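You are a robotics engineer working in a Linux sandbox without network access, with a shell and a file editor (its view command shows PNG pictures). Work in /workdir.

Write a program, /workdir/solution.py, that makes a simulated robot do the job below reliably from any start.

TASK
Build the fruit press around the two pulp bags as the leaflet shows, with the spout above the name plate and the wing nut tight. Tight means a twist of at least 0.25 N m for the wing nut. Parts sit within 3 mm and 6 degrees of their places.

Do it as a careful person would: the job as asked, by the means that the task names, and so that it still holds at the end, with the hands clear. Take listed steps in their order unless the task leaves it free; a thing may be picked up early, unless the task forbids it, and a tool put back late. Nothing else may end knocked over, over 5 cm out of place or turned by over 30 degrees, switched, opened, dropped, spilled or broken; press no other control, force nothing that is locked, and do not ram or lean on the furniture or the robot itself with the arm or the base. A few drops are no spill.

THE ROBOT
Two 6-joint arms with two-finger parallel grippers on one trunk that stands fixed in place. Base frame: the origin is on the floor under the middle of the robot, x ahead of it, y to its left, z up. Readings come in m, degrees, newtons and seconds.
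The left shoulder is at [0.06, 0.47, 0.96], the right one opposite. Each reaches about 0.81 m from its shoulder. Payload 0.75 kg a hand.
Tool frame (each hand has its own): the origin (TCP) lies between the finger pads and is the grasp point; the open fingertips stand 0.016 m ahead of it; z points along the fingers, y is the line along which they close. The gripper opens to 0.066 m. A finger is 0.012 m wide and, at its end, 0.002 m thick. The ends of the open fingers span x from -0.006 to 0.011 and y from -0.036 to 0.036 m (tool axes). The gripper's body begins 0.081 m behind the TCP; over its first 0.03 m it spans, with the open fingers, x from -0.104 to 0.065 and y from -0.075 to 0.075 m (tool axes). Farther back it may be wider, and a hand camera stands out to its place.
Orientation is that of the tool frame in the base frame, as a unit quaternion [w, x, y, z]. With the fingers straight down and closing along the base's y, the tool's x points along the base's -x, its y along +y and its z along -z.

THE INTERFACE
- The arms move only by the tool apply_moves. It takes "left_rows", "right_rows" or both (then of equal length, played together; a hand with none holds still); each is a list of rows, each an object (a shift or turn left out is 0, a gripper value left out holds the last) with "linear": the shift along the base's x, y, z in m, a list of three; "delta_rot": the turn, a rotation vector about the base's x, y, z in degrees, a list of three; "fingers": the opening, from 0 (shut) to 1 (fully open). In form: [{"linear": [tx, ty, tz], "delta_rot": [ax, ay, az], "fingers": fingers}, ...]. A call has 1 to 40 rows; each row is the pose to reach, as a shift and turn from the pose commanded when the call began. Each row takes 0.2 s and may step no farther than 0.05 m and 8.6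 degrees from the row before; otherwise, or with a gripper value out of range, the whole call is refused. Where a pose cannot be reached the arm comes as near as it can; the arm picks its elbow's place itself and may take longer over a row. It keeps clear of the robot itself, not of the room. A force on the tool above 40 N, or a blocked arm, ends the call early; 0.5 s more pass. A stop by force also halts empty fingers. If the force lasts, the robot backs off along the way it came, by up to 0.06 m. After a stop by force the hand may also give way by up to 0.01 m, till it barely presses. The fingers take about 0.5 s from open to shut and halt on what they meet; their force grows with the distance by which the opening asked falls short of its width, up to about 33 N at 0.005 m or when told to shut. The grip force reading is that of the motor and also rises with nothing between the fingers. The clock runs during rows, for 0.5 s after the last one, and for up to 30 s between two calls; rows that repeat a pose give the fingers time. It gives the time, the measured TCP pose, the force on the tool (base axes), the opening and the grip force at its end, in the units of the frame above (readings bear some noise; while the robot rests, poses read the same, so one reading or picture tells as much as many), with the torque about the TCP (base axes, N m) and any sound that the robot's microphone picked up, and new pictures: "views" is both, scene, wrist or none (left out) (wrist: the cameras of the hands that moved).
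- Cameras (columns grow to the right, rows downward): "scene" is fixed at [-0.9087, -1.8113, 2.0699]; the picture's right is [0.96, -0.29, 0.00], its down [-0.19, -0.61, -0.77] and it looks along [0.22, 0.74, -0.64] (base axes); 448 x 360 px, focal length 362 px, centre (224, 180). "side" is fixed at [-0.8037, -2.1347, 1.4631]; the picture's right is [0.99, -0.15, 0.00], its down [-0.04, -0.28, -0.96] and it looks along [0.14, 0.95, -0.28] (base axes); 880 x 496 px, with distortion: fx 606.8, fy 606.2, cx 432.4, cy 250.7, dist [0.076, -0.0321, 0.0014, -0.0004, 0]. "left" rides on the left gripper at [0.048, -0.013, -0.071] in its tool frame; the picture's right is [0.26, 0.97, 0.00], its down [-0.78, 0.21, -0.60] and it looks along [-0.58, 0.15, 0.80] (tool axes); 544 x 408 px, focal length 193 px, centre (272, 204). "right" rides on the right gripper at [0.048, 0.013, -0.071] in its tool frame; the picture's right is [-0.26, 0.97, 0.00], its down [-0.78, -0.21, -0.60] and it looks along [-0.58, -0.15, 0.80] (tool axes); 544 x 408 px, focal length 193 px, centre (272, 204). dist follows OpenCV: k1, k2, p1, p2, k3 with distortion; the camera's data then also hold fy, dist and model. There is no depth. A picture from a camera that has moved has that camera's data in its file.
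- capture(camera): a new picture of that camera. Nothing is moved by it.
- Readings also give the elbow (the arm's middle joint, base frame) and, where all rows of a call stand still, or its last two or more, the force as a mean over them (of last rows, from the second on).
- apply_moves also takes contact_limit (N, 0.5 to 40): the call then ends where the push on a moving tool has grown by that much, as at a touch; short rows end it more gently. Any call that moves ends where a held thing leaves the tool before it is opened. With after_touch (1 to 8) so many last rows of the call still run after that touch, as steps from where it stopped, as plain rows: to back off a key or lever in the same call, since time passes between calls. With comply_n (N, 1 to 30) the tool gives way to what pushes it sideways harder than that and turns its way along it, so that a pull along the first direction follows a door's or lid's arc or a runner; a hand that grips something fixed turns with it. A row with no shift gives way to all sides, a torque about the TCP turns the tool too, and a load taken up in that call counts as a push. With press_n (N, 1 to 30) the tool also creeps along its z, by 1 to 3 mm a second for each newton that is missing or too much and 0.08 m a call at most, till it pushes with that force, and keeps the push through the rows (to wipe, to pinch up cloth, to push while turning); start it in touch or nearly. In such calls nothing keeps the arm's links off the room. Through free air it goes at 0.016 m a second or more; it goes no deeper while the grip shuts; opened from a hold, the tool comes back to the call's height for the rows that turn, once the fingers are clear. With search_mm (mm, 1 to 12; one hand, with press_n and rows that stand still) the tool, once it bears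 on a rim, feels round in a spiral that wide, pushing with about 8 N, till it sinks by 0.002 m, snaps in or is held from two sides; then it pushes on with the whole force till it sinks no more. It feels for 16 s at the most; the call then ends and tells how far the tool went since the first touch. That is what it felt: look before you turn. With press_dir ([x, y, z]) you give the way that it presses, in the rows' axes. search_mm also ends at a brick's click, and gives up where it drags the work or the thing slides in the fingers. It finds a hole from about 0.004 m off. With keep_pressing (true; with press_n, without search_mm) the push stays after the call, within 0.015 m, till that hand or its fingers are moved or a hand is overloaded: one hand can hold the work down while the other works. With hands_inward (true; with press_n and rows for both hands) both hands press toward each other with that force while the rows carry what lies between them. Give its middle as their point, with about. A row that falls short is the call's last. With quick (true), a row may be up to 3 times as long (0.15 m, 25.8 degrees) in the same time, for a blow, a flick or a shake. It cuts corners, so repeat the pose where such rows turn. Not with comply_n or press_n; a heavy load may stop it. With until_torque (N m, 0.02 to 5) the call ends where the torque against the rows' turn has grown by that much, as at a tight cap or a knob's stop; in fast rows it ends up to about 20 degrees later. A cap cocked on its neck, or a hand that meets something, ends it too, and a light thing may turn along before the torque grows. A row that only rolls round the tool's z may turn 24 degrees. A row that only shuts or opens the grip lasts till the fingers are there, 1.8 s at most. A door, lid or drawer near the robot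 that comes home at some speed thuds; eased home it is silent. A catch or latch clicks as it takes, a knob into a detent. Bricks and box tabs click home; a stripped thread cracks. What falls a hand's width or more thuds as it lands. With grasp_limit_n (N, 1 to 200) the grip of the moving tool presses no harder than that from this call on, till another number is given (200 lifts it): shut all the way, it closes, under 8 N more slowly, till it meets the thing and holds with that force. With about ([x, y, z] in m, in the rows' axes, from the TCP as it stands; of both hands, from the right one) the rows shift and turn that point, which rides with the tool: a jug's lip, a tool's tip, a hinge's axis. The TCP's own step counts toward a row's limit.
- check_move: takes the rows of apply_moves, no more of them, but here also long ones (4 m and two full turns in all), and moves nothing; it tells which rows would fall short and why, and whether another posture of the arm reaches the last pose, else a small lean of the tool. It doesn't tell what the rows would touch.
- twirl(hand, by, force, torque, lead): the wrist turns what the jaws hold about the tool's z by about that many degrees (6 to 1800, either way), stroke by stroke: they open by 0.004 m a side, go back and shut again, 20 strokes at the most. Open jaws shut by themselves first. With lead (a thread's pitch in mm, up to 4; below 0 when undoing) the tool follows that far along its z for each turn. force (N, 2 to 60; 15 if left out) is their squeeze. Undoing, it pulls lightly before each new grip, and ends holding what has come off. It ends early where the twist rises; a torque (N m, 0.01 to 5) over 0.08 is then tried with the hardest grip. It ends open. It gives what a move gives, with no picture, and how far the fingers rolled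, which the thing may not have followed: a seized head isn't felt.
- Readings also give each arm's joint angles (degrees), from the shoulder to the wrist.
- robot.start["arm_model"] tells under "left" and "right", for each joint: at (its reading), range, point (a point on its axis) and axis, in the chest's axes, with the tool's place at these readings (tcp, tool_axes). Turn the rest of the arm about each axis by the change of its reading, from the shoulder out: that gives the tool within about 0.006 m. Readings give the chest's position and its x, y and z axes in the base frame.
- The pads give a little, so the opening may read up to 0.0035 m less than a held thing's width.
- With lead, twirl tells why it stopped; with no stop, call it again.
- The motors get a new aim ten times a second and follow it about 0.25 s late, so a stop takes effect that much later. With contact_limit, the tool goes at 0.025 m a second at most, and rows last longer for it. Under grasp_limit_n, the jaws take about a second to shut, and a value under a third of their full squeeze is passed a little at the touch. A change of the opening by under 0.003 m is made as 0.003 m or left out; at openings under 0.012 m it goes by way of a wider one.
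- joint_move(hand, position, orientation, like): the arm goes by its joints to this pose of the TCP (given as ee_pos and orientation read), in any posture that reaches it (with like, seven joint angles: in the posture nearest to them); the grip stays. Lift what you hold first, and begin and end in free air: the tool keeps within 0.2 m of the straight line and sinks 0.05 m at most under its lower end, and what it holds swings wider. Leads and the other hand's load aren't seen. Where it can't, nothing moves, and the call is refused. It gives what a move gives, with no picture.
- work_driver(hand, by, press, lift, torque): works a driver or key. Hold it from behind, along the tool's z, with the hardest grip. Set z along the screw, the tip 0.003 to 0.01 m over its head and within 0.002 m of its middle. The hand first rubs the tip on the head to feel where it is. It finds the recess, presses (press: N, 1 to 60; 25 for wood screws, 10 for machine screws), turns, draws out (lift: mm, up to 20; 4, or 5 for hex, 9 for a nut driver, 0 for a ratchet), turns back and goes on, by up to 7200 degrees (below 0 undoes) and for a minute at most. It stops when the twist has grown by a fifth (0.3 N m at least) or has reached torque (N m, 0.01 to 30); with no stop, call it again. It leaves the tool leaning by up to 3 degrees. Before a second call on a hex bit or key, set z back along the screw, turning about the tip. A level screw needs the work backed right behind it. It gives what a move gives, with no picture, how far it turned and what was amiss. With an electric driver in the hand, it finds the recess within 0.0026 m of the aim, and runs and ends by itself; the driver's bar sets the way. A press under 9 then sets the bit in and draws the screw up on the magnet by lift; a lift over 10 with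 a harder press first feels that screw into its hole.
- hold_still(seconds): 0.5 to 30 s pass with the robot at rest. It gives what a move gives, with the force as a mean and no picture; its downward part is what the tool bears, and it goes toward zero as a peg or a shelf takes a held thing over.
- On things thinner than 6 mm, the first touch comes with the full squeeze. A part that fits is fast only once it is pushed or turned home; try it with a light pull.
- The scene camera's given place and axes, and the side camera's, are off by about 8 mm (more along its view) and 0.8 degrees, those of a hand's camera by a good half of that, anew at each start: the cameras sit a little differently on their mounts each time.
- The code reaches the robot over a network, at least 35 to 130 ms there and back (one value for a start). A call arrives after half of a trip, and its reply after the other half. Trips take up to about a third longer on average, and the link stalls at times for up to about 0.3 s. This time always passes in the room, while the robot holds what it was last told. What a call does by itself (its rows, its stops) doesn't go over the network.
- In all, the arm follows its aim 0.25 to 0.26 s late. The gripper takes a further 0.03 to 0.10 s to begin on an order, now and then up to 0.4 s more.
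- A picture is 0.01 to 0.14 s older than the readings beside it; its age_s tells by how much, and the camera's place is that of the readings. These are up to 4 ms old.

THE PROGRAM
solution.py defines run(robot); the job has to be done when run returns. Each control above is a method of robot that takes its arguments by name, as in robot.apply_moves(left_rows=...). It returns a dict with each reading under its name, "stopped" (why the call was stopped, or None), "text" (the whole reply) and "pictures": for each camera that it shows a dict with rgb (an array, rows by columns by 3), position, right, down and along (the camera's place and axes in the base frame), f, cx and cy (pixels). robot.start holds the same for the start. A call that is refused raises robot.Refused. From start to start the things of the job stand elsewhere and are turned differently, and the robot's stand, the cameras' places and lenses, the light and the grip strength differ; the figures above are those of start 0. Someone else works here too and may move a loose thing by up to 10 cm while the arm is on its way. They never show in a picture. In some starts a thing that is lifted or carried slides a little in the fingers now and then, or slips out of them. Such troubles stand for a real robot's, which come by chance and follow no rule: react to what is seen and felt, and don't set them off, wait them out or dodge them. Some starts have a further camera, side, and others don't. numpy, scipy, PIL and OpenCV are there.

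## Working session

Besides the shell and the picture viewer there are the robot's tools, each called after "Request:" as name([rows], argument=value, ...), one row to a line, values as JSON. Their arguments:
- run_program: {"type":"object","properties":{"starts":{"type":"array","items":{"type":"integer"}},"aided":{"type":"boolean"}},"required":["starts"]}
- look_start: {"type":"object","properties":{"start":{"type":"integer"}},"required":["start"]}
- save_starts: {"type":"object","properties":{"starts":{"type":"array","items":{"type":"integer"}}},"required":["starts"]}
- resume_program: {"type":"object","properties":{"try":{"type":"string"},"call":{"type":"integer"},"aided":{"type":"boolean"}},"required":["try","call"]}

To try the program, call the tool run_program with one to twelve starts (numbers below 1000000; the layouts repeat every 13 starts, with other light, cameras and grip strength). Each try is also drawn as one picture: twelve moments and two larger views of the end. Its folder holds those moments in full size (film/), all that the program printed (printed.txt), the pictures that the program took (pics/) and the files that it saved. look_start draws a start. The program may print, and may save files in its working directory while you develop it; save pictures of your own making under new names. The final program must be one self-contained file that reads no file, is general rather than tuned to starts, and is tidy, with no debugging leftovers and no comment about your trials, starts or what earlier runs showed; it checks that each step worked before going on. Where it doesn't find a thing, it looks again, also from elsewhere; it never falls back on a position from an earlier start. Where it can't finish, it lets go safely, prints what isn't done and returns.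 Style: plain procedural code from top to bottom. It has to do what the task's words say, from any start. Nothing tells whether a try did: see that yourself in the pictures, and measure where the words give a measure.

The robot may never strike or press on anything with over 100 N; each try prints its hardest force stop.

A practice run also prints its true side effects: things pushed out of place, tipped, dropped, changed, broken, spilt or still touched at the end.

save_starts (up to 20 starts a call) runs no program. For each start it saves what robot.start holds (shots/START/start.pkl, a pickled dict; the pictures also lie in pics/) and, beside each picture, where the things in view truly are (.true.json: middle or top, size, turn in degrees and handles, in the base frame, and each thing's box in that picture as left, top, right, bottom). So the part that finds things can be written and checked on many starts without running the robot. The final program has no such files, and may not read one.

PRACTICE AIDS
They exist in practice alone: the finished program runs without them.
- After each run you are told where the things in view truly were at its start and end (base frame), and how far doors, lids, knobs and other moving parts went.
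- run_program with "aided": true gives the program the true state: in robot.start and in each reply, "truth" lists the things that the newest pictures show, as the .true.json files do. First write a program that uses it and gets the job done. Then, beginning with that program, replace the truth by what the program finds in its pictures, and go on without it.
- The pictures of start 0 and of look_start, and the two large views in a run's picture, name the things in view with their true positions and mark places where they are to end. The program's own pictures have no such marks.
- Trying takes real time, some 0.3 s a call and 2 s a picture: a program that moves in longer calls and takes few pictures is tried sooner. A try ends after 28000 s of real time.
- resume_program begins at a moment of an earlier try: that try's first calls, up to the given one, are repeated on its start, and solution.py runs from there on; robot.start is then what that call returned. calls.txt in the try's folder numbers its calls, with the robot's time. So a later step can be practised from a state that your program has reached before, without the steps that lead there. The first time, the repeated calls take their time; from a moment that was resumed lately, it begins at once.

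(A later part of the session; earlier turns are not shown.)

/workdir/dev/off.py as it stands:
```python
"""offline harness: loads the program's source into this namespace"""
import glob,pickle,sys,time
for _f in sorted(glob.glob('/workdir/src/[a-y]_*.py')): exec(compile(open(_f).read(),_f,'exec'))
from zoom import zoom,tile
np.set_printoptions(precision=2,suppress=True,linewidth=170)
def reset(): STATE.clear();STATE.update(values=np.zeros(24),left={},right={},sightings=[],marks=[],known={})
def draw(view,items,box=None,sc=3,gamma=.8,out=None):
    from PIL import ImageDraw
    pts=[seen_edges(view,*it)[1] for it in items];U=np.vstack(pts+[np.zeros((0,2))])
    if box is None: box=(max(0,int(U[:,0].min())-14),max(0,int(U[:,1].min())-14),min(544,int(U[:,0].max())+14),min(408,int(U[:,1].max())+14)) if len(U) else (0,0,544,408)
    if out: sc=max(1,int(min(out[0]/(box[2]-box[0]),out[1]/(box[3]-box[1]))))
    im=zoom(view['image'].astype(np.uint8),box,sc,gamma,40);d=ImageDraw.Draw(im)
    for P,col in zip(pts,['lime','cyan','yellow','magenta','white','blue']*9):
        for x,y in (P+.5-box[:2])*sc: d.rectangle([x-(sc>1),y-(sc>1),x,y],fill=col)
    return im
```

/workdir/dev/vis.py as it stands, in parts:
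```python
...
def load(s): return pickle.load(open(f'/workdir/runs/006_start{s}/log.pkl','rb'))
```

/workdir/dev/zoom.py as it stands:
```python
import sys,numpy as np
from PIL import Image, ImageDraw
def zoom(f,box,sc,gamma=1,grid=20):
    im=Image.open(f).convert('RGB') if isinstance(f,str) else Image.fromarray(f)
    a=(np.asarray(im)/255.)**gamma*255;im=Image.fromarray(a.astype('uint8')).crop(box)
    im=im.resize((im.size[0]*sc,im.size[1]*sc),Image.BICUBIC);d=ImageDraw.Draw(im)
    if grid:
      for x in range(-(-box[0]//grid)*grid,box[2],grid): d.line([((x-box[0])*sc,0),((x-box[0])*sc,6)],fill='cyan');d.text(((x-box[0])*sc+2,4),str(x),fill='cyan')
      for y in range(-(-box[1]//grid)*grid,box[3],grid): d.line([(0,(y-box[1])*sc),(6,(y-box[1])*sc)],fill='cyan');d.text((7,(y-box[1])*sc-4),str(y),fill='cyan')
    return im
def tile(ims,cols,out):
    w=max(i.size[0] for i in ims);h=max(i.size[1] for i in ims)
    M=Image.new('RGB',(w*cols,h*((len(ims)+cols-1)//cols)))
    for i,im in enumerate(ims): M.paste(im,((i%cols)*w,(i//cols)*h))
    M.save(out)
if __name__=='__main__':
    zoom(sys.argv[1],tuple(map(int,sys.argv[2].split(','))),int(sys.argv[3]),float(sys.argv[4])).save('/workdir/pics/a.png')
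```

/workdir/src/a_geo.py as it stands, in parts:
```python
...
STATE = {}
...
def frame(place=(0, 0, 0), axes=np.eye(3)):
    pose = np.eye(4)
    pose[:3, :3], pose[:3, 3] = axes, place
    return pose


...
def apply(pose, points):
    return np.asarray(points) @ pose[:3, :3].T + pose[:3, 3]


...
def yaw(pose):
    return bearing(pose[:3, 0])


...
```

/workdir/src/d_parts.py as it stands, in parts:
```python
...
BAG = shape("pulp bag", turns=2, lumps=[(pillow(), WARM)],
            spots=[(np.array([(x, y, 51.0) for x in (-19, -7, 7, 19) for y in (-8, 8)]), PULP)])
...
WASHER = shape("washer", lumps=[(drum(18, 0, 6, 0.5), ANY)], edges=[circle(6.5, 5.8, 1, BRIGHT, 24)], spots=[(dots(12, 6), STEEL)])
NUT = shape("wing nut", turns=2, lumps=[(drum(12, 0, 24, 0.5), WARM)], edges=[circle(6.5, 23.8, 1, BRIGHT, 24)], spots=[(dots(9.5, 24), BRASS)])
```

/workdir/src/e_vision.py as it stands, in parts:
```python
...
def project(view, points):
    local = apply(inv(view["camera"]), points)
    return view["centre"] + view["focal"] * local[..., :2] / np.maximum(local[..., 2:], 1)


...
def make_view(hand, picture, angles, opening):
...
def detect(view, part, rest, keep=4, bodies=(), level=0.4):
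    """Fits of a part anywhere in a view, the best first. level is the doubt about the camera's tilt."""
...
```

```bash
cd /workdir/dev; cat >> off.py <<'E'
def views(run): return pickle.load(open(f'/workdir/runs/{run}/views.pkl','rb'))
def V(e,values=None):
    reset();STATE['values']=e['values'] if values is None else values;STATE[e['hand']]['cast']=e['cast']
    return make_view(e['hand'],e['pic'],e['angles'],e['opening'])
def part_named(n): return next(p for p in globals().values() if isinstance(p,dict) and p.get('name')==n and 'lumps' in p)
E
python - <<'E'
from off import *
from PIL import ImageDraw
L=views('008_start0');ims=[]
for e in L[-6:]:
    v=V(e);im=zoom(e['pic']['rgb'],(100,0,460,270),2,.55,0);d=ImageDraw.Draw(im);T=e['other']
    ax=0 if abs(T[:3,0]@v['tool'][:3,2])<.5 else 1
    for a in range(-100,101,25):
        for z in (16,0,-25,-50,-81,-111,-150):
            p=np.zeros(3);p[ax]=a;p[2]=z;x,y=(project(v,apply(T,p))+.5-[100,0])*2;d.ellipse([x-1.5,y-1.5,x+1.5,y+1.5],fill='red' if a>0 else 'lime')
    ims.append(im.rotate(90,expand=True))
tile([ims[i] for i in (0,2,4,1,3,5)],3,'../pics/a.png')
E
```

```text
(no output)
```

View /workdir/pics/a.png

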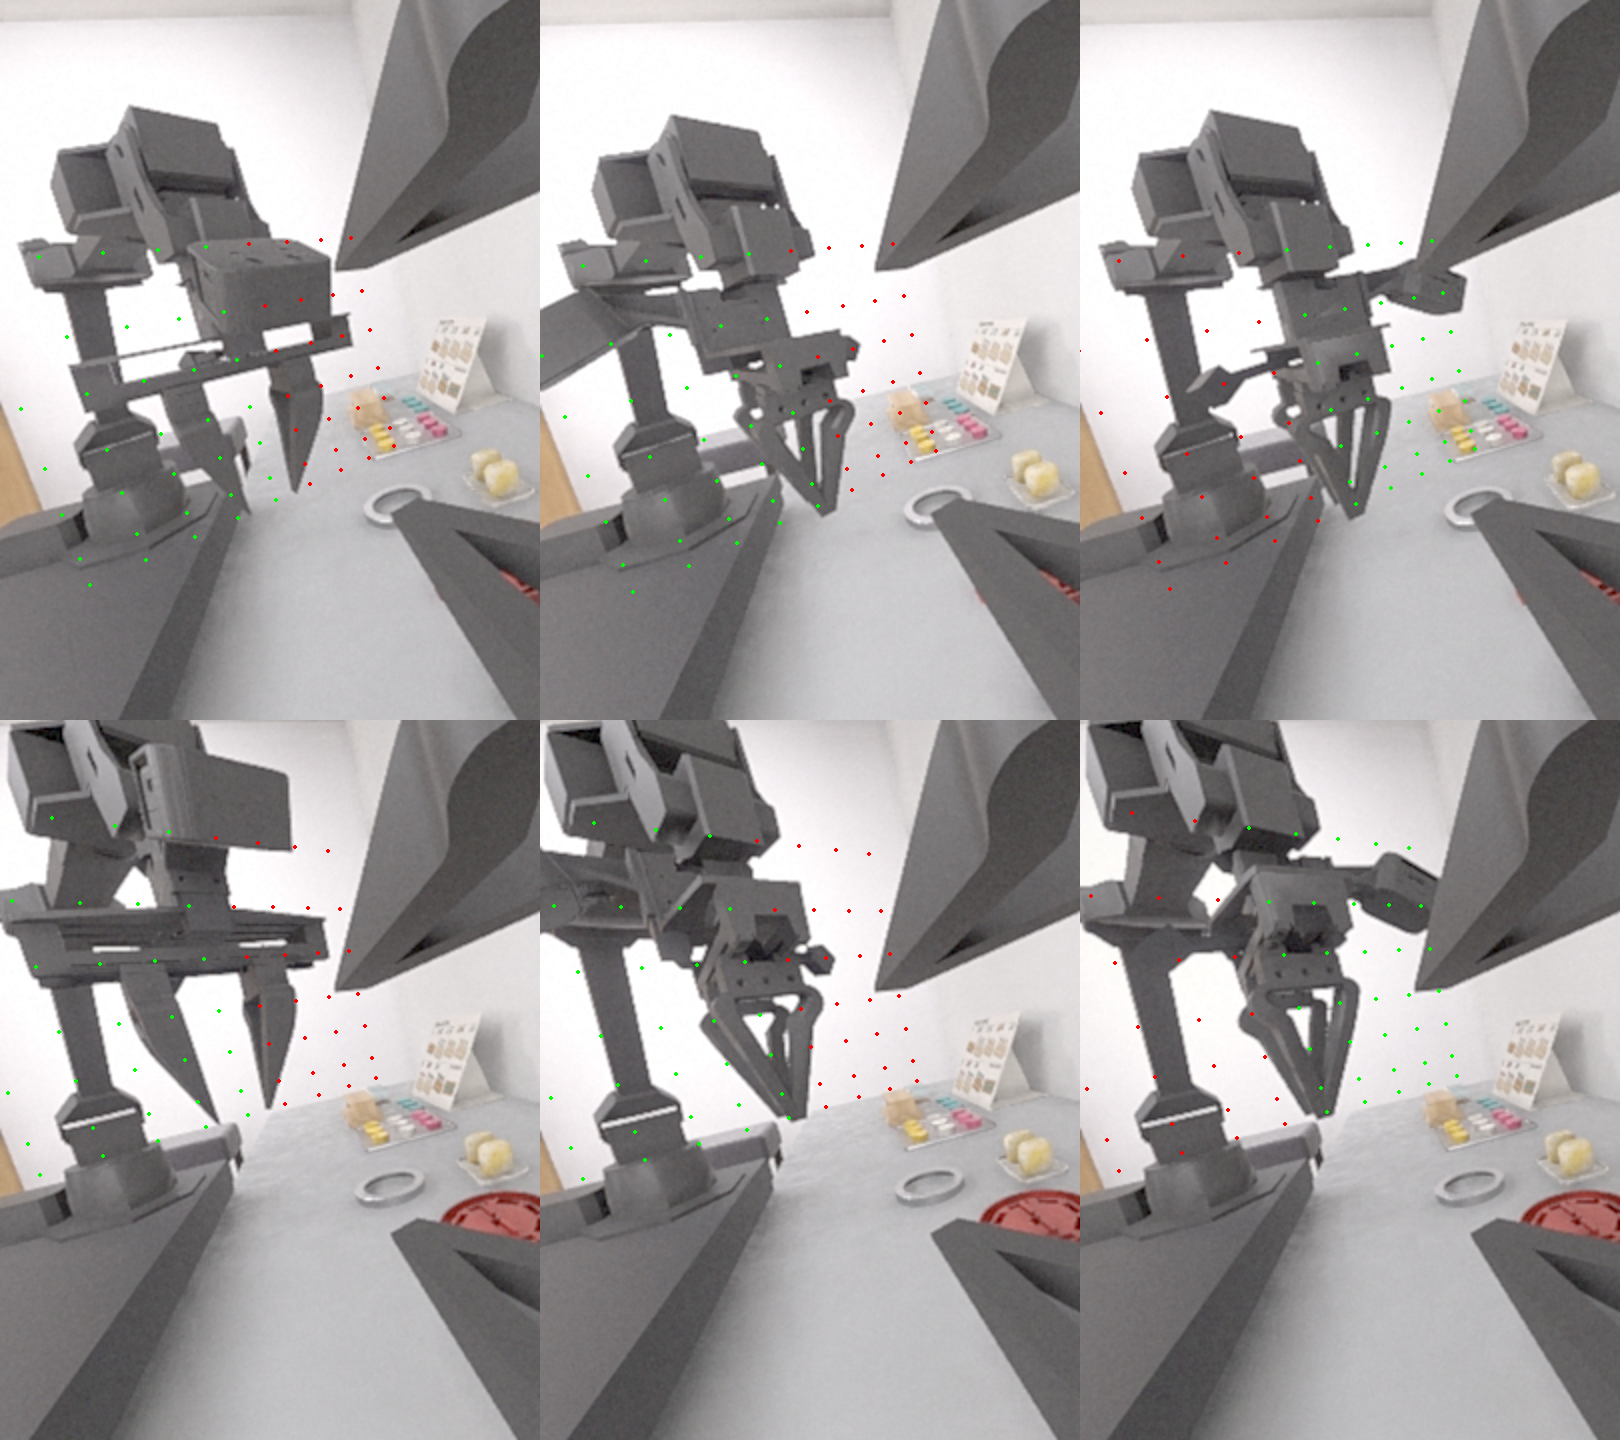

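```bash
cd /workdir/dev; python - <<'E'
from off import *
L=views('008_start0');ims=[]
for part,i0,z in ((NUT,27,0),(WASHER,35,0),(BAG,19,4)):
    for e in L[i0:i0+7]:
        v=V(e);f=detect(v,part,frame([0,0,750+z]))[0];print(part['name'],round(f['merit'],2),f['pose'][:3,3],round(yaw(f['pose'])))
        c=project(v,f['pose'][:3,3]+[0,0,20*(part is not WASHER)]).astype(int);r=35 if part is WASHER else 56
        ims.append(draw(v,[(part,f['pose'])],(c[0]-r,c[1]-r,c[0]+r,c[1]+r),4).resize((400,400)))
tile([ims[i] for i in (0,1,3,4,5,6,8,11,14,15,16,20)],4,'../pics/a.png')
E
```

```text
wing nut 0.35 [ 401.22 -314.64  749.67] -153
wing nut 0.41 [ 400.45 -315.7   749.76] -179
wing nut 0.47 [ 402.22 -313.4   749.64] 104
wing nut 0.42 [ 399.04 -314.75  749.78] -35Traceback (most recent call last):
  File "<stdin>", line 5, in <module>
IndexError: list index out of range
```

View /workdir/pics/a.png

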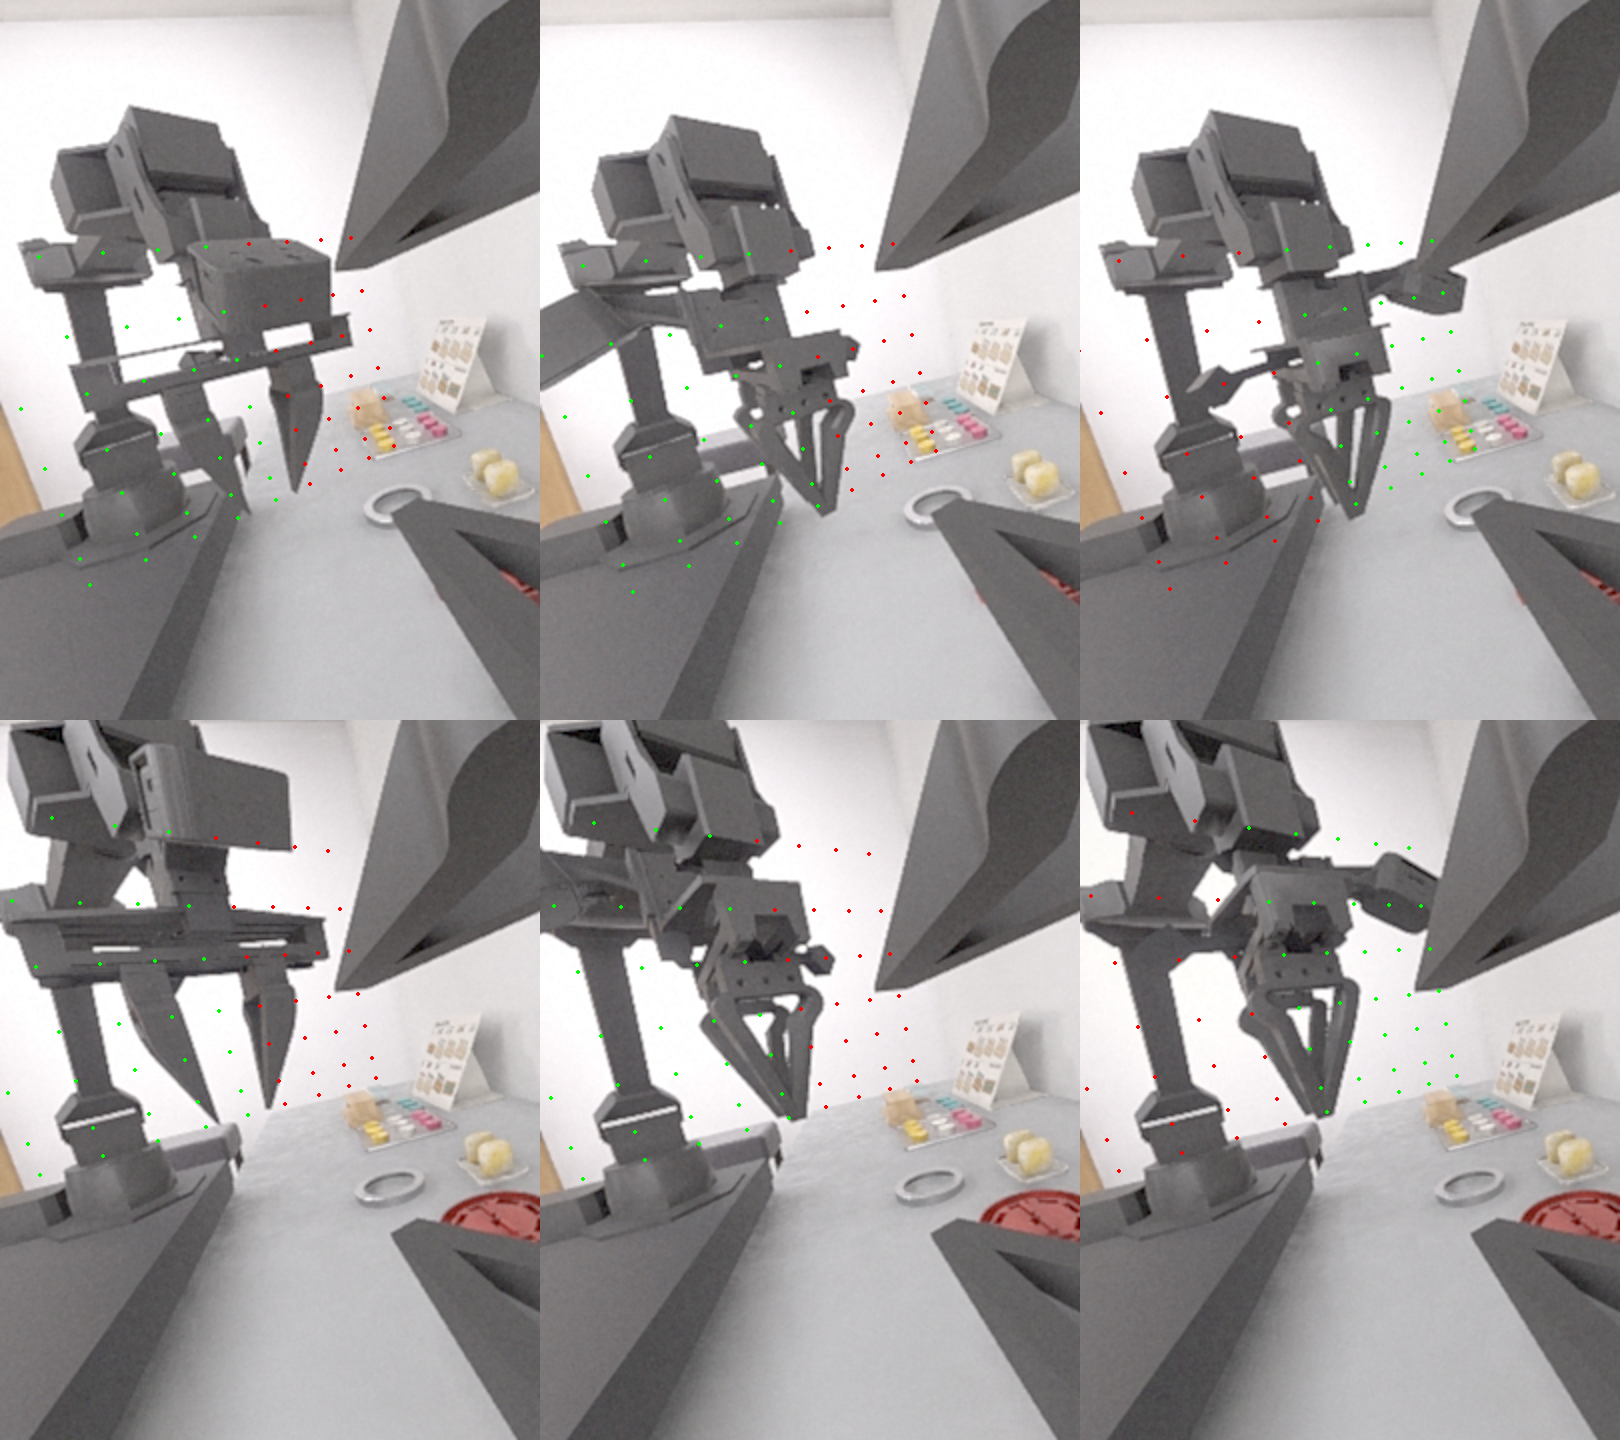

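```bash
cd /workdir/dev; python - <<'E'
from off import *
L=views('008_start0');ims=[]
for part,i0,X in ((NUT,27,[401,-314.5,750]),(WASHER,35,[391.2,-199.2,750]),(BAG,19,[631.5,366,754])):
    for e in L[i0:i0+7]:
        v=V(e);T=frame(X)
        c=project(v,T[:3,3]+[0,0,20*(part is not WASHER)]).astype(int);r=35 if part is WASHER else 56
        ims.append(draw(v,[(part,T)],(c[0]-r,c[1]-r,c[0]+r,c[1]+r),4).resize((340,340)))
tile([ims[i] for i in (0,1,3,4,5,6,8,11,14,15,16,20)],4,'../pics/a.png')
E
```

```text
(no output)
```

View /workdir/pics/a.png

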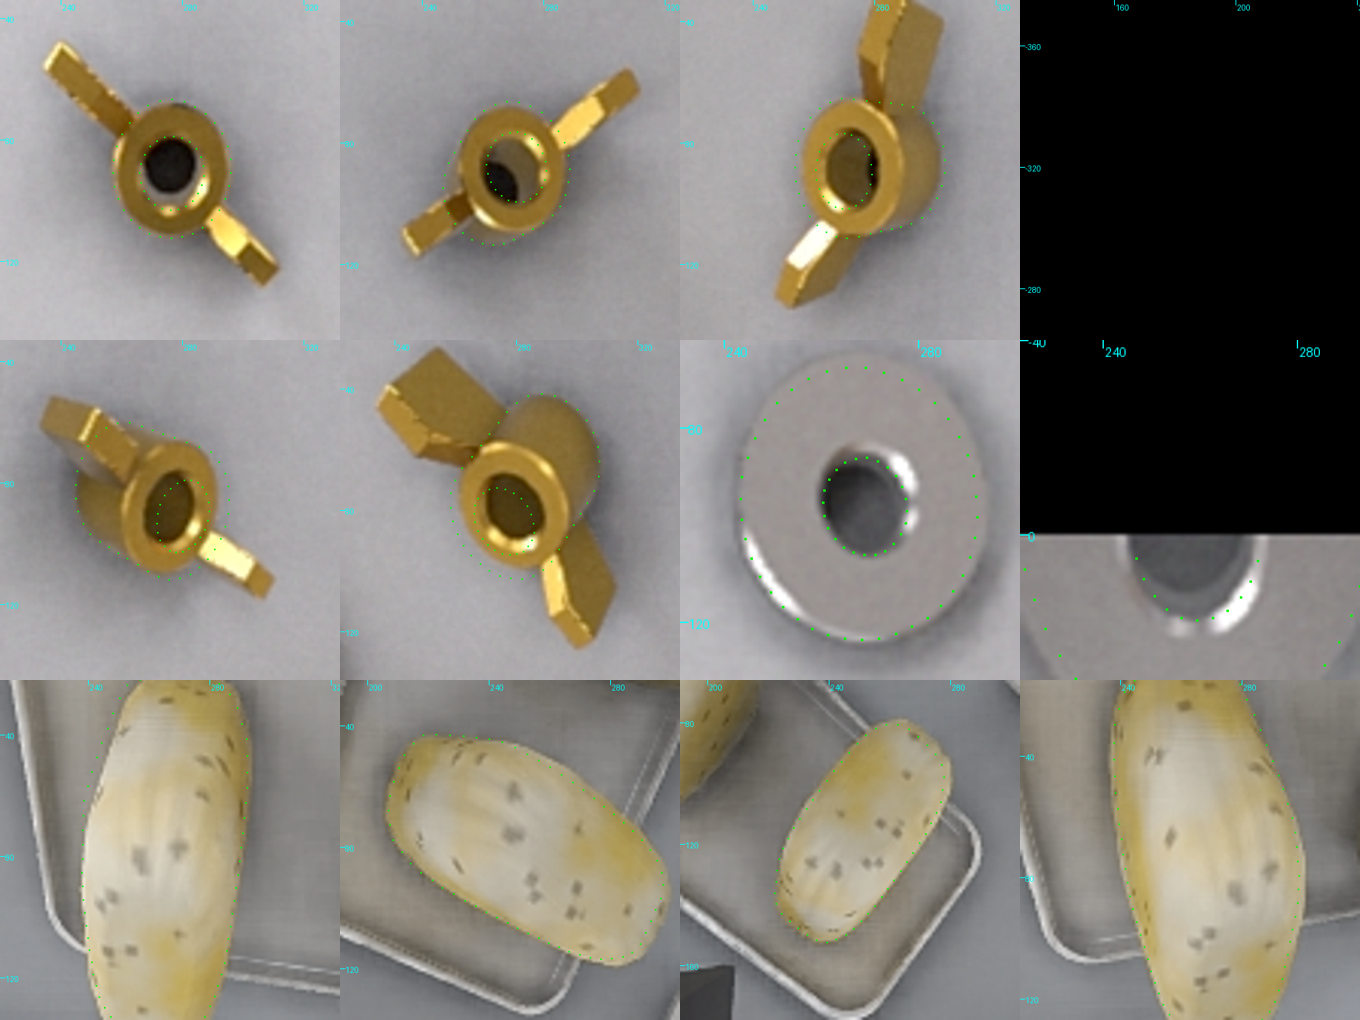

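```bash
cd /workdir && ls && ls src dev runs && wc -l src/* && cat src/a_geo.py src/b_arm.py
```

```text
__pycache__
dev
pics
runs
shots
solution.py
src
start0
dev:
ba0.py
c1.pkl
c1.py
c2.py
c3.pkl
c3.py
c4.pkl
c4.py
c5.py
e1.py
e2.py
e3.py
e4.py
e5.py
e6.py
geo.py
hooks.py
lib0.py
m_base.py
m_pan.py
m_rest.py
mk.sh
mont.py
off.py
p1.py
p2.py
p3.py
pan_cams.pkl
t1.py
t2.pkl
t2.py
t3.py
vis.py
x1.py
zoom.py

runs:
002_start1
003_start1
004_start1
005_start1
006_start0
006_start3
006_start5
006_start8
007_start0
007_start3
008_start0
008_start3
008_start5
008_start8

src:
a_geo.py
b_arm.py
c_see.py
d_parts.py
e_vision.py
f_calib.py
z_run.py
   91 src/a_geo.py
  176 src/b_arm.py
  101 src/c_see.py
   65 src/d_parts.py
  237 src/e_vision.py
  122 src/f_calib.py
    8 src/z_run.py
  800 total
"""Builds the fruit press. Lengths are in mm, angles in degrees, poses are 4 x 4 matrices."""
import cv2
import numpy as np
from scipy.optimize import least_squares
from scipy.spatial import ConvexHull
from scipy.spatial.transform import Rotation

TABLE = 750.0
HANDS = ("left", "right")
STATE = {}


# ---------------------------------------------------------------- geometry

def turn(vector):
    return cv2.Rodrigues(np.radians(np.asarray(vector, float)))[0]


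def rz(angle):
    return turn([0, 0, angle])


def ry(angle):
    return turn([0, angle, 0])


def frame(place=(0, 0, 0), axes=np.eye(3)):
    pose = np.eye(4)
    pose[:3, :3], pose[:3, 3] = axes, place
    return pose


def inv(pose):
    return frame(-pose[:3, :3].T @ pose[:3, 3], pose[:3, :3].T)


def apply(pose, points):
    return np.asarray(points) @ pose[:3, :3].T + pose[:3, 3]


def shifted(pose, shift):
    return frame(pose[:3, 3] + shift, pose[:3, :3])


def raised(pose, height):
    return shifted(pose, [0, 0, height])


def nudge(pose, step):
    return frame(pose[:3, 3] + step[:3], turn(step[3:]) @ pose[:3, :3])


def gap(pose, other):
    """The shift and turn that lead from other to pose."""
    spin = Rotation.from_matrix(pose[:3, :3] @ other[:3, :3].T).as_rotvec(degrees=True)
    return np.r_[pose[:3, 3] - other[:3, 3], spin]


def size(vector):
    return float(np.linalg.norm(vector))


def apart(pose, other):
    """Distance as seen from above."""
    return size(pose[:2, 3] - other[:2, 3])


def bearing(vector):
    return float(np.degrees(np.arctan2(vector[1], vector[0])))


def yaw(pose):
    return bearing(pose[:3, 0])


def tilt(pose):
    return float(np.degrees(np.arccos(np.clip(pose[2, 2], -1, 1))))


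def wrap(angle, period=360):
    return (angle + period / 2) % period - period / 2


def spread(pose, sigmas, about=None):
    """Covariance of a pose that may shift along and turn about the axes of the frame about."""
    about = frame(pose[:3, 3]) if about is None else about
    axes, lever = about[:3, :3].T, pose[:3, 3] - about[:3, 3]
    modes = np.block([[axes, np.zeros((3, 3))], [np.radians(np.cross(axes, lever)), axes]])
    return modes.T @ np.diag(np.square(sigmas)) @ modes


# ---------------------------------------------------------------- arms

SIDE = {"left": -1, "right": 1}
SHOULDER = {"left": np.array([60, 470, 960.0]), "right": np.array([60, -470, 960.0])}
UPPER_ARM, ELBOW_BEND, FOREARM, WRIST = 305.86, 11.227, 300.0, 199.7
LOWEST = np.array([-120, -60, 27, -100, 14, -170])
HIGHEST = np.array([120, 66, 160, 100, 120, 170])
FRICTION = np.array([0.3, 0.7, 0.45, 0.1, 0.1, 0.3])    # how far each joint trails its command
SAG = np.array([0, 0.15, 0.17, 0.8, 0.6, 0])            # degrees for each N m of weight
DOWN = np.diag([-1.0, 1, -1])
OPEN = 66.0


def links(hand, q):
    """The tool's pose, and a point and the axis of each joint."""
    side = SIDE[hand]
    waist = rz(side * q[0])
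    fore = waist @ ry(q[1] + q[2])
    rolled = fore @ rz(side * q[3])
    axes = rolled @ ry(q[4]) @ rz(side * q[5])
    shoulder = SHOULDER[hand]
    elbow = shoulder + UPPER_ARM * (waist @ ry(q[1] + ELBOW_BEND))[:, 2]
    wrist = elbow + FOREARM * fore[:, 2]
    return (frame(wrist + WRIST * axes[:, 2], axes), [shoulder, shoulder, elbow, wrist, wrist, wrist],
            [side * waist[:, 2], waist[:, 1], waist[:, 1], side * fore[:, 2], rolled[:, 1], side * axes[:, 2]])


def solve(hand, pose):
    """Joint angles for a pose; the arm is stretched where the pose is too far."""
    side = SIDE[hand]
    wrist = pose[:3, 3] - WRIST * pose[:3, 2] - SHOULDER[hand]
    bend = np.arccos(np.clip((wrist @ wrist - UPPER_ARM ** 2 - FOREARM ** 2) / (2 * UPPER_ARM * FOREARM), -1, 1))
    upper = np.arctan2(size(wrist[:2]), wrist[2]) - np.arctan2(FOREARM * np.sin(bend), UPPER_ARM + FOREARM * np.cos(bend))
    rest = (rz(bearing(wrist)) @ ry(np.degrees(upper + bend))).T @ pose[:3, :3]
    return np.array([side * bearing(wrist), np.degrees(upper) - ELBOW_BEND, np.degrees(bend) + ELBOW_BEND,
                     side * bearing(rest[:, 2]), tilt(rest), side * bearing([-rest[2, 0], rest[2, 1]])])


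def sag(hand, q):
    """How far the arm's own weight pulls each joint off its command."""
    tool, points, axes = links(hand, q)
    shoulder, elbow, wrist = points[1:4]
    masses = [(0.79, shoulder + 0.68 * (elbow - shoulder), 2), (0.73, elbow + 0.62 * (wrist - elbow), 3),
              (0.72, wrist + 92 * tool[:3, 2] - 10 * tool[:3, 0], 6)]
    return SAG * [sum(np.cross(centre - points[j], [0, 0, -0.00981 * mass]) @ axes[j]
                      for mass, centre, borne_by in masses if j < borne_by) for j in range(6)]


def errors(hand, values=None):
    """The calibration of an arm: six joint offsets, the shift and turn of its camera, the shift of its shoulder."""
    start = 15 * HANDS.index(hand)
    return (STATE["values"] if values is None else values)[start:start + 15]


def true_pose(hand, angles, values=None):
    known = errors(hand, values)
    return shifted(links(hand, angles + known[:6])[0], known[12:])


def motor_angles(hand, pose):
    known = errors(hand)
    return solve(hand, shifted(pose, -known[12:])) - known[:6]


def leeway(hand, pose):
    """How far inside their working ranges the joints are at a pose."""
    q = motor_angles(hand, pose)
    return min((q - LOWEST).min(), (HIGHEST - q).min())


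def tool_pose(hand):
    """Where the tool truly is."""
    return true_pose(hand, STATE[hand]["angles"])


def aim(hand):
    """Where the tool was last sent."""
    return true_pose(hand, STATE[hand]["aim"])


def heading(hand, place):
    return bearing(np.asarray(place)[:2] - SHOULDER[hand][:2])


def leaning(toward, lean, roll=0):
    """Tool axes with the fingers pointing lean degrees off the vertical, toward a bearing."""
    return rz(toward) @ ry(-lean) @ DOWN @ rz(roll)


def take_readings(reply):
    STATE["reply"] = reply
    for hand in HANDS:
        axes = Rotation.from_quat(np.roll(reply[hand + "_orientation"], -1)).as_matrix()
        STATE[hand]["angles"] = solve(hand, frame(1000 * np.array(reply[hand + "_ee_pos"]), axes))
        STATE[hand]["opening"] = 1000 * reply[hand + "_opening"]


def correct_command(hand, gain):
    """Brings the notion of the commanded pose into line with where the free arm rests."""
    arm = STATE[hand]
    miss = gap(links(hand, arm["angles"])[0], links(hand, arm["aim"])[0])
    if size(miss[:3]) > 8 or size(miss[3:]) > 2.5:
        gain = 1
    arm["command"] = nudge(arm["command"], gain * miss)


def send(hand, path, opening=None, gain=0.0, **options):
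    """Plays a list of motor angles, one for each row."""
    arm = STATE[hand]
    while path:
        piece, path = path[:22], path[22:]
        poses = [links(hand, q - sag(hand, q))[0] for q in piece]
        steps = [gap(pose, arm["command"]) for pose in poses]
        rows = [{"linear": (step[:3] / 1000).tolist(), "delta_rot": step[3:].tolist()} for step in steps]
        if opening is not None:
            rows[0]["fingers"] = float(np.clip(opening / OPEN, 0, 1))
        take_readings(STATE["robot"].apply_moves(**{hand + "_rows": rows}, **options))
        arm["command"], arm["aim"] = poses[-1], piece[-1]
        if STATE["reply"]["stopped"]:
            arm["aim"] = arm["angles"]
            arm["command"] = links(hand, arm["angles"] - sag(hand, arm["angles"]) / 2)[0]
            return False
    if gain:
        correct_command(hand, gain)
    return True


def route(hand, start, goal, pace):
    """Motor angles along a straight line, eased at both ends; pace is the longest step."""
    first, last = motor_angles(hand, start), motor_angles(hand, goal)
    swing = np.abs(last - first)
    spin = swing[5] + 0.5 * (swing[0] + swing[3] + swing[4])
    count = max(1, int(np.ceil(1.3 * max(size(goal[:3, 3] - start[:3, 3]) / pace, spin / 7))))
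    while True:
        shares = np.linspace(0, 1, count + 1)
        shares -= 0.3 * np.sin(2 * np.pi * shares) / (2 * np.pi)
        poses = [frame(start[:3, 3] + share * (goal[:3, 3] - start[:3, 3]),
                       true_pose(hand, first + share * (last - first))[:3, :3]) for share in shares]
        if max(size(gap(a, b)[3:]) for a, b in zip(poses, poses[1:])) < 7:
            return [motor_angles(hand, pose) for pose in poses]
        count += 1 + count // 6


def move(hand, *goals, pace=30.0, opening=None, free=True):
    """Moves the tool through poses, leading each joint by its friction. False if the arm was stopped."""
    path, start = [STATE[hand]["aim"]], aim(hand)
    for goal in goals:
        path += route(hand, start, goal, pace)[1:]
        start = goal
    rows, lead = [path[0]], np.zeros(6)
    for before, q in zip(path, path[1:]):
        lead = np.clip(lead + 4 * (q - before), -1, 1)
        rows.append(q + lead * FRICTION)
    return send(hand, rows + [rows[-1], rows[-1], path[-1]], opening, 0.5 * free)


def settle(hand, goal, within=0.7, tries=4):
    """Shakes the joints free of their friction, till the tool rests that near to the goal."""
    if size(gap(goal, aim(hand))) > 4 and not move(hand, goal, pace=12):
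        return False
    shake = np.linspace(2.4, 0, 13) * (-1) ** np.arange(13)
    q = motor_angles(hand, goal)
    for attempt in range(tries):
        if not send(hand, [q + a * FRICTION * [1, 1, -1, 1, 1, 1] for a in shake], gain=0.6 if attempt else 0.9):
            return False
        if size(gap(tool_pose(hand), goal)[:3] * [1, 1, 0.5]) < within:
            break
    return True


def fingers(hand, opening, **options):
    """Opens or shuts the jaws and gives the opening that they reach."""
    send(hand, [STATE[hand]["aim"]] * 6, opening, **options)
    return STATE[hand]["opening"]
```

```bash
cd /workdir && cat src/c_see.py src/d_parts.py
```

```text
# ---------------------------------------------------------------- shapes

# An edge is a row of point, direction, side and kind. On its side it is brighter or warmer, as its kind says.
ANY, BRIGHT, WARM = 0, 1, 2
CHANNELS = np.float32([[0.6, 0.3, 0.1], [1, -0.2, -0.8]])


def line(a, b, side=(0, 0, 0), kind=ANY, step=3.0):
    a, b = np.array(a, float), np.array(b, float)
    count = max(2, int(size(b - a) / step))
    shares = (np.arange(count)[:, None] + 0.7) / (count + 0.4)
    return np.c_[a + shares * (b - a), np.tile(np.r_[(b - a) / size(b - a), side, kind], (count, 1))]


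def circle(radius, z, outward=0, kind=ANY, count=48, notch=0):
    angles = np.radians(notch + (360 - 2 * notch) * (np.arange(count) + 0.5) / count)
    c, s, o = np.cos(angles), np.sin(angles), np.zeros(count)
    return np.c_[radius * c, radius * s, o + z, -s, c, o, outward * c, outward * s, o, o + kind]


def oblong(x0, x1, y0, y1, z, outward=0, kind=ANY):
    return np.vstack([line((x0, y0, z), (x1, y0, z), (0, -outward, 0), kind),
                      line((x0, y1, z), (x1, y1, z), (0, outward, 0), kind),
                      line((x0, y0, z), (x0, y1, z), (-outward, 0, 0), kind),
                      line((x1, y0, z), (x1, y1, z), (outward, 0, 0), kind)])


def placed(edges, pose):
    axes = pose[:3, :3].T
    return np.c_[apply(pose, edges[:, :3]), edges[:, 3:6] @ axes, edges[:, 6:9] @ axes, edges[:, 9]]


def dots(radius, z, count=8):
    return circle(radius, z, count=count)[:, :3]


def box(x0, x1, y0, y1, z0, z1, bevel=0.0):
    """Corners of a box."""
    corners = np.array([(x, y, z) for x in (x0, x1) for y in (y0, y1) for z in (z0, z1)], float)
    inward = bevel * np.sign(corners.mean(0) - corners)
    return np.unique(np.vstack([corners + inward * (1 - axis) for axis in np.eye(3)]), axis=0)


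def drum(radius, z0, z1, bevel=0.0, count=36):
    """Corners of an upright cylinder."""
    rims = {(radius - bevel, z0), (radius, z0 + bevel), (radius, z1 - bevel), (radius - bevel, z1)}
    return np.vstack([dots(r, z, count) for r, z in sorted(rims)])


def ring(inner, outer, z0, z1, count=16):
    """Corners of the convex pieces of a ring."""
    rims = np.array([dots(r, z, count) for r in (inner / np.cos(np.pi / count), outer) for z in (z0, z1)])
    return [np.vstack([rims[:, k - 1], rims[:, k]]) for k in range(count)]


def faces(corners):
    return np.unique(ConvexHull(corners).equations.round(4), axis=0)


def silhouette(corners, eye, kind):
    """The edges that bound a convex body as seen from the eye."""
    rays = corners - eye
    rays /= np.linalg.norm(rays, axis=1)[:, None]
    ahead = rays.max(0) + rays.min(0)
    across = np.linalg.svd(ahead[None])[2][1:]
    flat = rays @ across.T / np.maximum(rays @ ahead / size(ahead), 0.02)[:, None]
    order = cv2.convexHull(flat.astype(np.float32), returnPoints=False)[:, 0]
    following = np.roll(order, -1)
    ends = np.r_[0, np.cumsum(np.linalg.norm(rays[following] - rays[order], axis=1))]
    count = int(np.clip(ends[-1] * 60, 24, 110))
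    position = np.interp((np.arange(count) + 0.5) / count * ends[-1], ends, np.arange(len(ends)))
    a, b = corners[order[position.astype(int)]], corners[following[position.astype(int)]]
    points = a + (position % 1)[:, None] * (b - a)
    inward = np.cross(b - a, points - eye)
    inward *= np.sign((inward * (corners.mean(0) - points)).sum(1))[:, None]
    along, inward = [v / np.linalg.norm(v, axis=1)[:, None] for v in (b - a, inward)]
    return np.c_[points, along, inward, np.full(count, kind)]


def hidden(points, eye, bodies):
    """Which points lie behind the bodies, a list of parts with their poses."""
    covered = np.zeros(len(points), bool)
    for part, pose in bodies:
        local, local_eye = apply(inv(pose), points), apply(inv(pose), eye)
        for planes in part["solids"]:
            a, b = local @ planes[:, :3].T + planes[:, 3] + 0.3, planes[:, :3] @ local_eye + planes[:, 3] + 0.3
            crossing = a / np.where(np.abs(a - b) < 1e-9, 1e-9, a - b)
            enter = np.where(a > 0, np.where(b > 0, 2, crossing), 0).max(1)
            leave = np.where((a <= 0) & (b > 0), crossing, 1).min(1)
            covered |= enter < leave
    return covered


def shape(name, edges=(), lumps=(), solids=(), spots=(), turns=0):
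    """A part: its fixed edges, convex lumps whose outlines show, further solids that hide things,
    spots with their tints, and how many turns about z look nearly alike (0 if it is round)."""
    return {"name": name, "edges": np.vstack([np.zeros((0, 10)), *edges]), "lumps": lumps, "turns": turns,
            "solids": [faces(corners) for corners in [c for c, _ in lumps] + list(solids)],
            "corners": np.vstack([c for c, _ in lumps] + list(solids)), "spots": spots}


# ---------------------------------------------------------------- the parts

# Tints are log red/green, log green/blue and log brightness against the table, then the width of each.
RED = (0.93, 0.08, -0.7, 0.4, 0.2, 0.9)
IRON = (0.0, -0.02, -0.8, 0.07, 0.08, 0.45)
STEEL = (0.02, 0.0, 0.1, 0.08, 0.08, 0.8)
YELLOW = (0.2, 0.6, -0.2, 0.2, 0.45, 0.9)
PULP = (0.11, 0.42, 0.1, 0.09, 0.33, 0.6)
BEECH = (0.22, 0.34, -0.1, 0.12, 0.18, 0.7)
OAK = (0.31, 0.36, -0.4, 0.13, 0.17, 0.6)
WALNUT = (0.28, 0.21, -0.7, 0.13, 0.13, 0.55)
BRASS = (0.22, 1.05, -0.3, 0.18, 0.5, 1.0)

DECK, SPINDLE_TOP = 32.0, 202.0             # heights on the base
FLOOR, SLOT_FLOOR, SLOT_RADIUS = 16.0, 4.0, 49.1    # measures of the pan

SPINDLE = np.vstack([drum(5.6, 48, 197, count=16), dots(4, SPINDLE_TOP, 16)])
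BASE = shape("base", turns=2, lumps=[(box(-80, 80, -80, 80, 12, DECK, 2.5), ANY), (SPINDLE, ANY)],
             edges=[oblong(-8, 8, -8, 8, 48)], solids=[box(-8, 8, -8, 8, DECK, 48)],
             spots=[(np.vstack([dots(95, DECK, 4), dots(68, DECK)]), IRON)])
NAME_PLATE = line((80.2, -44, 21.5), (80.2, 44, 21.5), step=5)[:, :3]

SLOT_EDGES = np.vstack([oblong(43.6, 54.65, -15.55, 15.55, FLOOR, 1, BRIGHT), line((58, -15.5, FLOOR), (58, 15.5, FLOOR), (-1, 0, 0), BRIGHT)])
PAN = shape(
    "pan", turns=8,
    edges=[placed(SLOT_EDGES, frame(axes=rz(45 * k))) for k in range(8)]
    + [oblong(-8.5, 8.5, -8.5, 8.5, FLOOR, 1, BRIGHT), circle(75, 21, -1, ANY, 90, 8), circle(72.45, 21, 1, BRIGHT, 90, 8),
       circle(75, 0, -1, WARM, 60, 10), oblong(-2.5, 2.5, 9.6, 39.7, 25.6), oblong(-2.5, 2.5, -39.7, -9.6, 25.6),
       line((76, 10.6, 12), (98, 10.6, 12), (0, -1, 0), WARM), line((76, -10.6, 12), (98, -10.6, 12), (0, 1, 0), WARM)],
    solids=[drum(75, 0, 4), drum(57, 0, FLOOR, count=16), box(-2.5, 2.5, 9.6, 39.7, 0, 25.6), box(-2.5, 2.5, -39.7, -9.6, 0, 25.6)]
    + ring(72, 75, 0, 19.8),
    spots=[(np.vstack([dots(28, FLOOR, 4), dots(66, 18), [(x, y, 10) for x in (84, 92) for y in (-4, 4)]]), RED)])


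def pillow():
    directions = np.vstack([dots(np.cos(a), np.sin(a), 24) for a in np.radians(np.arange(-82.5, 90, 15))])
    return directions / ((np.abs(directions) ** 3.5).sum(1) ** (1 / 3.5))[:, None] * [28, 14.5, 27] + [0, 0, 27]


BAG = shape("pulp bag", turns=2, lumps=[(pillow(), WARM)],
            spots=[(np.array([(x, y, 51.0) for x in (-19, -7, 7, 19) for y in (-8, 8)]), PULP)])

STAVE = shape("stave", turns=2, lumps=[(box(-15, 15, -5, 5, 0, 85, 0.8), WARM)], edges=[oblong(-14.6, 14.6, -4.6, 4.6, 84.7)],
              spots=[(np.array([(x, y, z) for x in (-10, 0, 10) for y, z in ((0, 85), (-5, 70), (5, 70), (-5, 30), (5, 30))]), BEECH)])

RACK_SLOTS = [frame([x, y, 6]) for y in (-28, 28) for x in (-78, -26, 26, 78)]
RACK = shape("rack", turns=2, lumps=[(box(-102, 102, -40, 40, 0, 26), ANY)])
FULL_RACK = shape("rack of staves", turns=2, lumps=RACK["lumps"] + [(apply(slot, STAVE["corners"]), WARM) for slot in RACK_SLOTS],
                  spots=[(np.array([apply(slot, [x, 0, 85]) for slot in RACK_SLOTS for x in (-8, 8)]), BEECH)])

HOOP = shape("hoop", edges=[circle(60.1, 16, count=72), circle(45.5, 16, count=60), circle(60, 0, count=60)],
             solids=ring(45.5, 60.3, 13.5, 16) + ring(57, 60.3, 0, 16), spots=[(dots(53, 16), STEEL)])

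PLATE = shape("pressing plate", lumps=[(drum(42, 0, 12, 0.8), WARM)], solids=[drum(16.8, 0, 30)],
              edges=[circle(6.5, 29.8, 1, BRIGHT, 20), circle(16.8, 29.8, count=36)],
              spots=[(dots(33, 12), OAK), (dots(12, 30, 4), OAK)])

SPACER = shape("spacer", lumps=[(drum(24, 0, 18, 0.8), WARM)], edges=[circle(6.5, 17.8, 1, BRIGHT, 24)],
               spots=[(dots(17, 18), WALNUT)])

WASHER = shape("washer", lumps=[(drum(18, 0, 6, 0.5), ANY)], edges=[circle(6.5, 5.8, 1, BRIGHT, 24)], spots=[(dots(12, 6), STEEL)])

NUT = shape("wing nut", turns=2, lumps=[(drum(12, 0, 24, 0.5), WARM)], edges=[circle(6.5, 23.8, 1, BRIGHT, 24)], spots=[(dots(9.5, 24), BRASS)])
```

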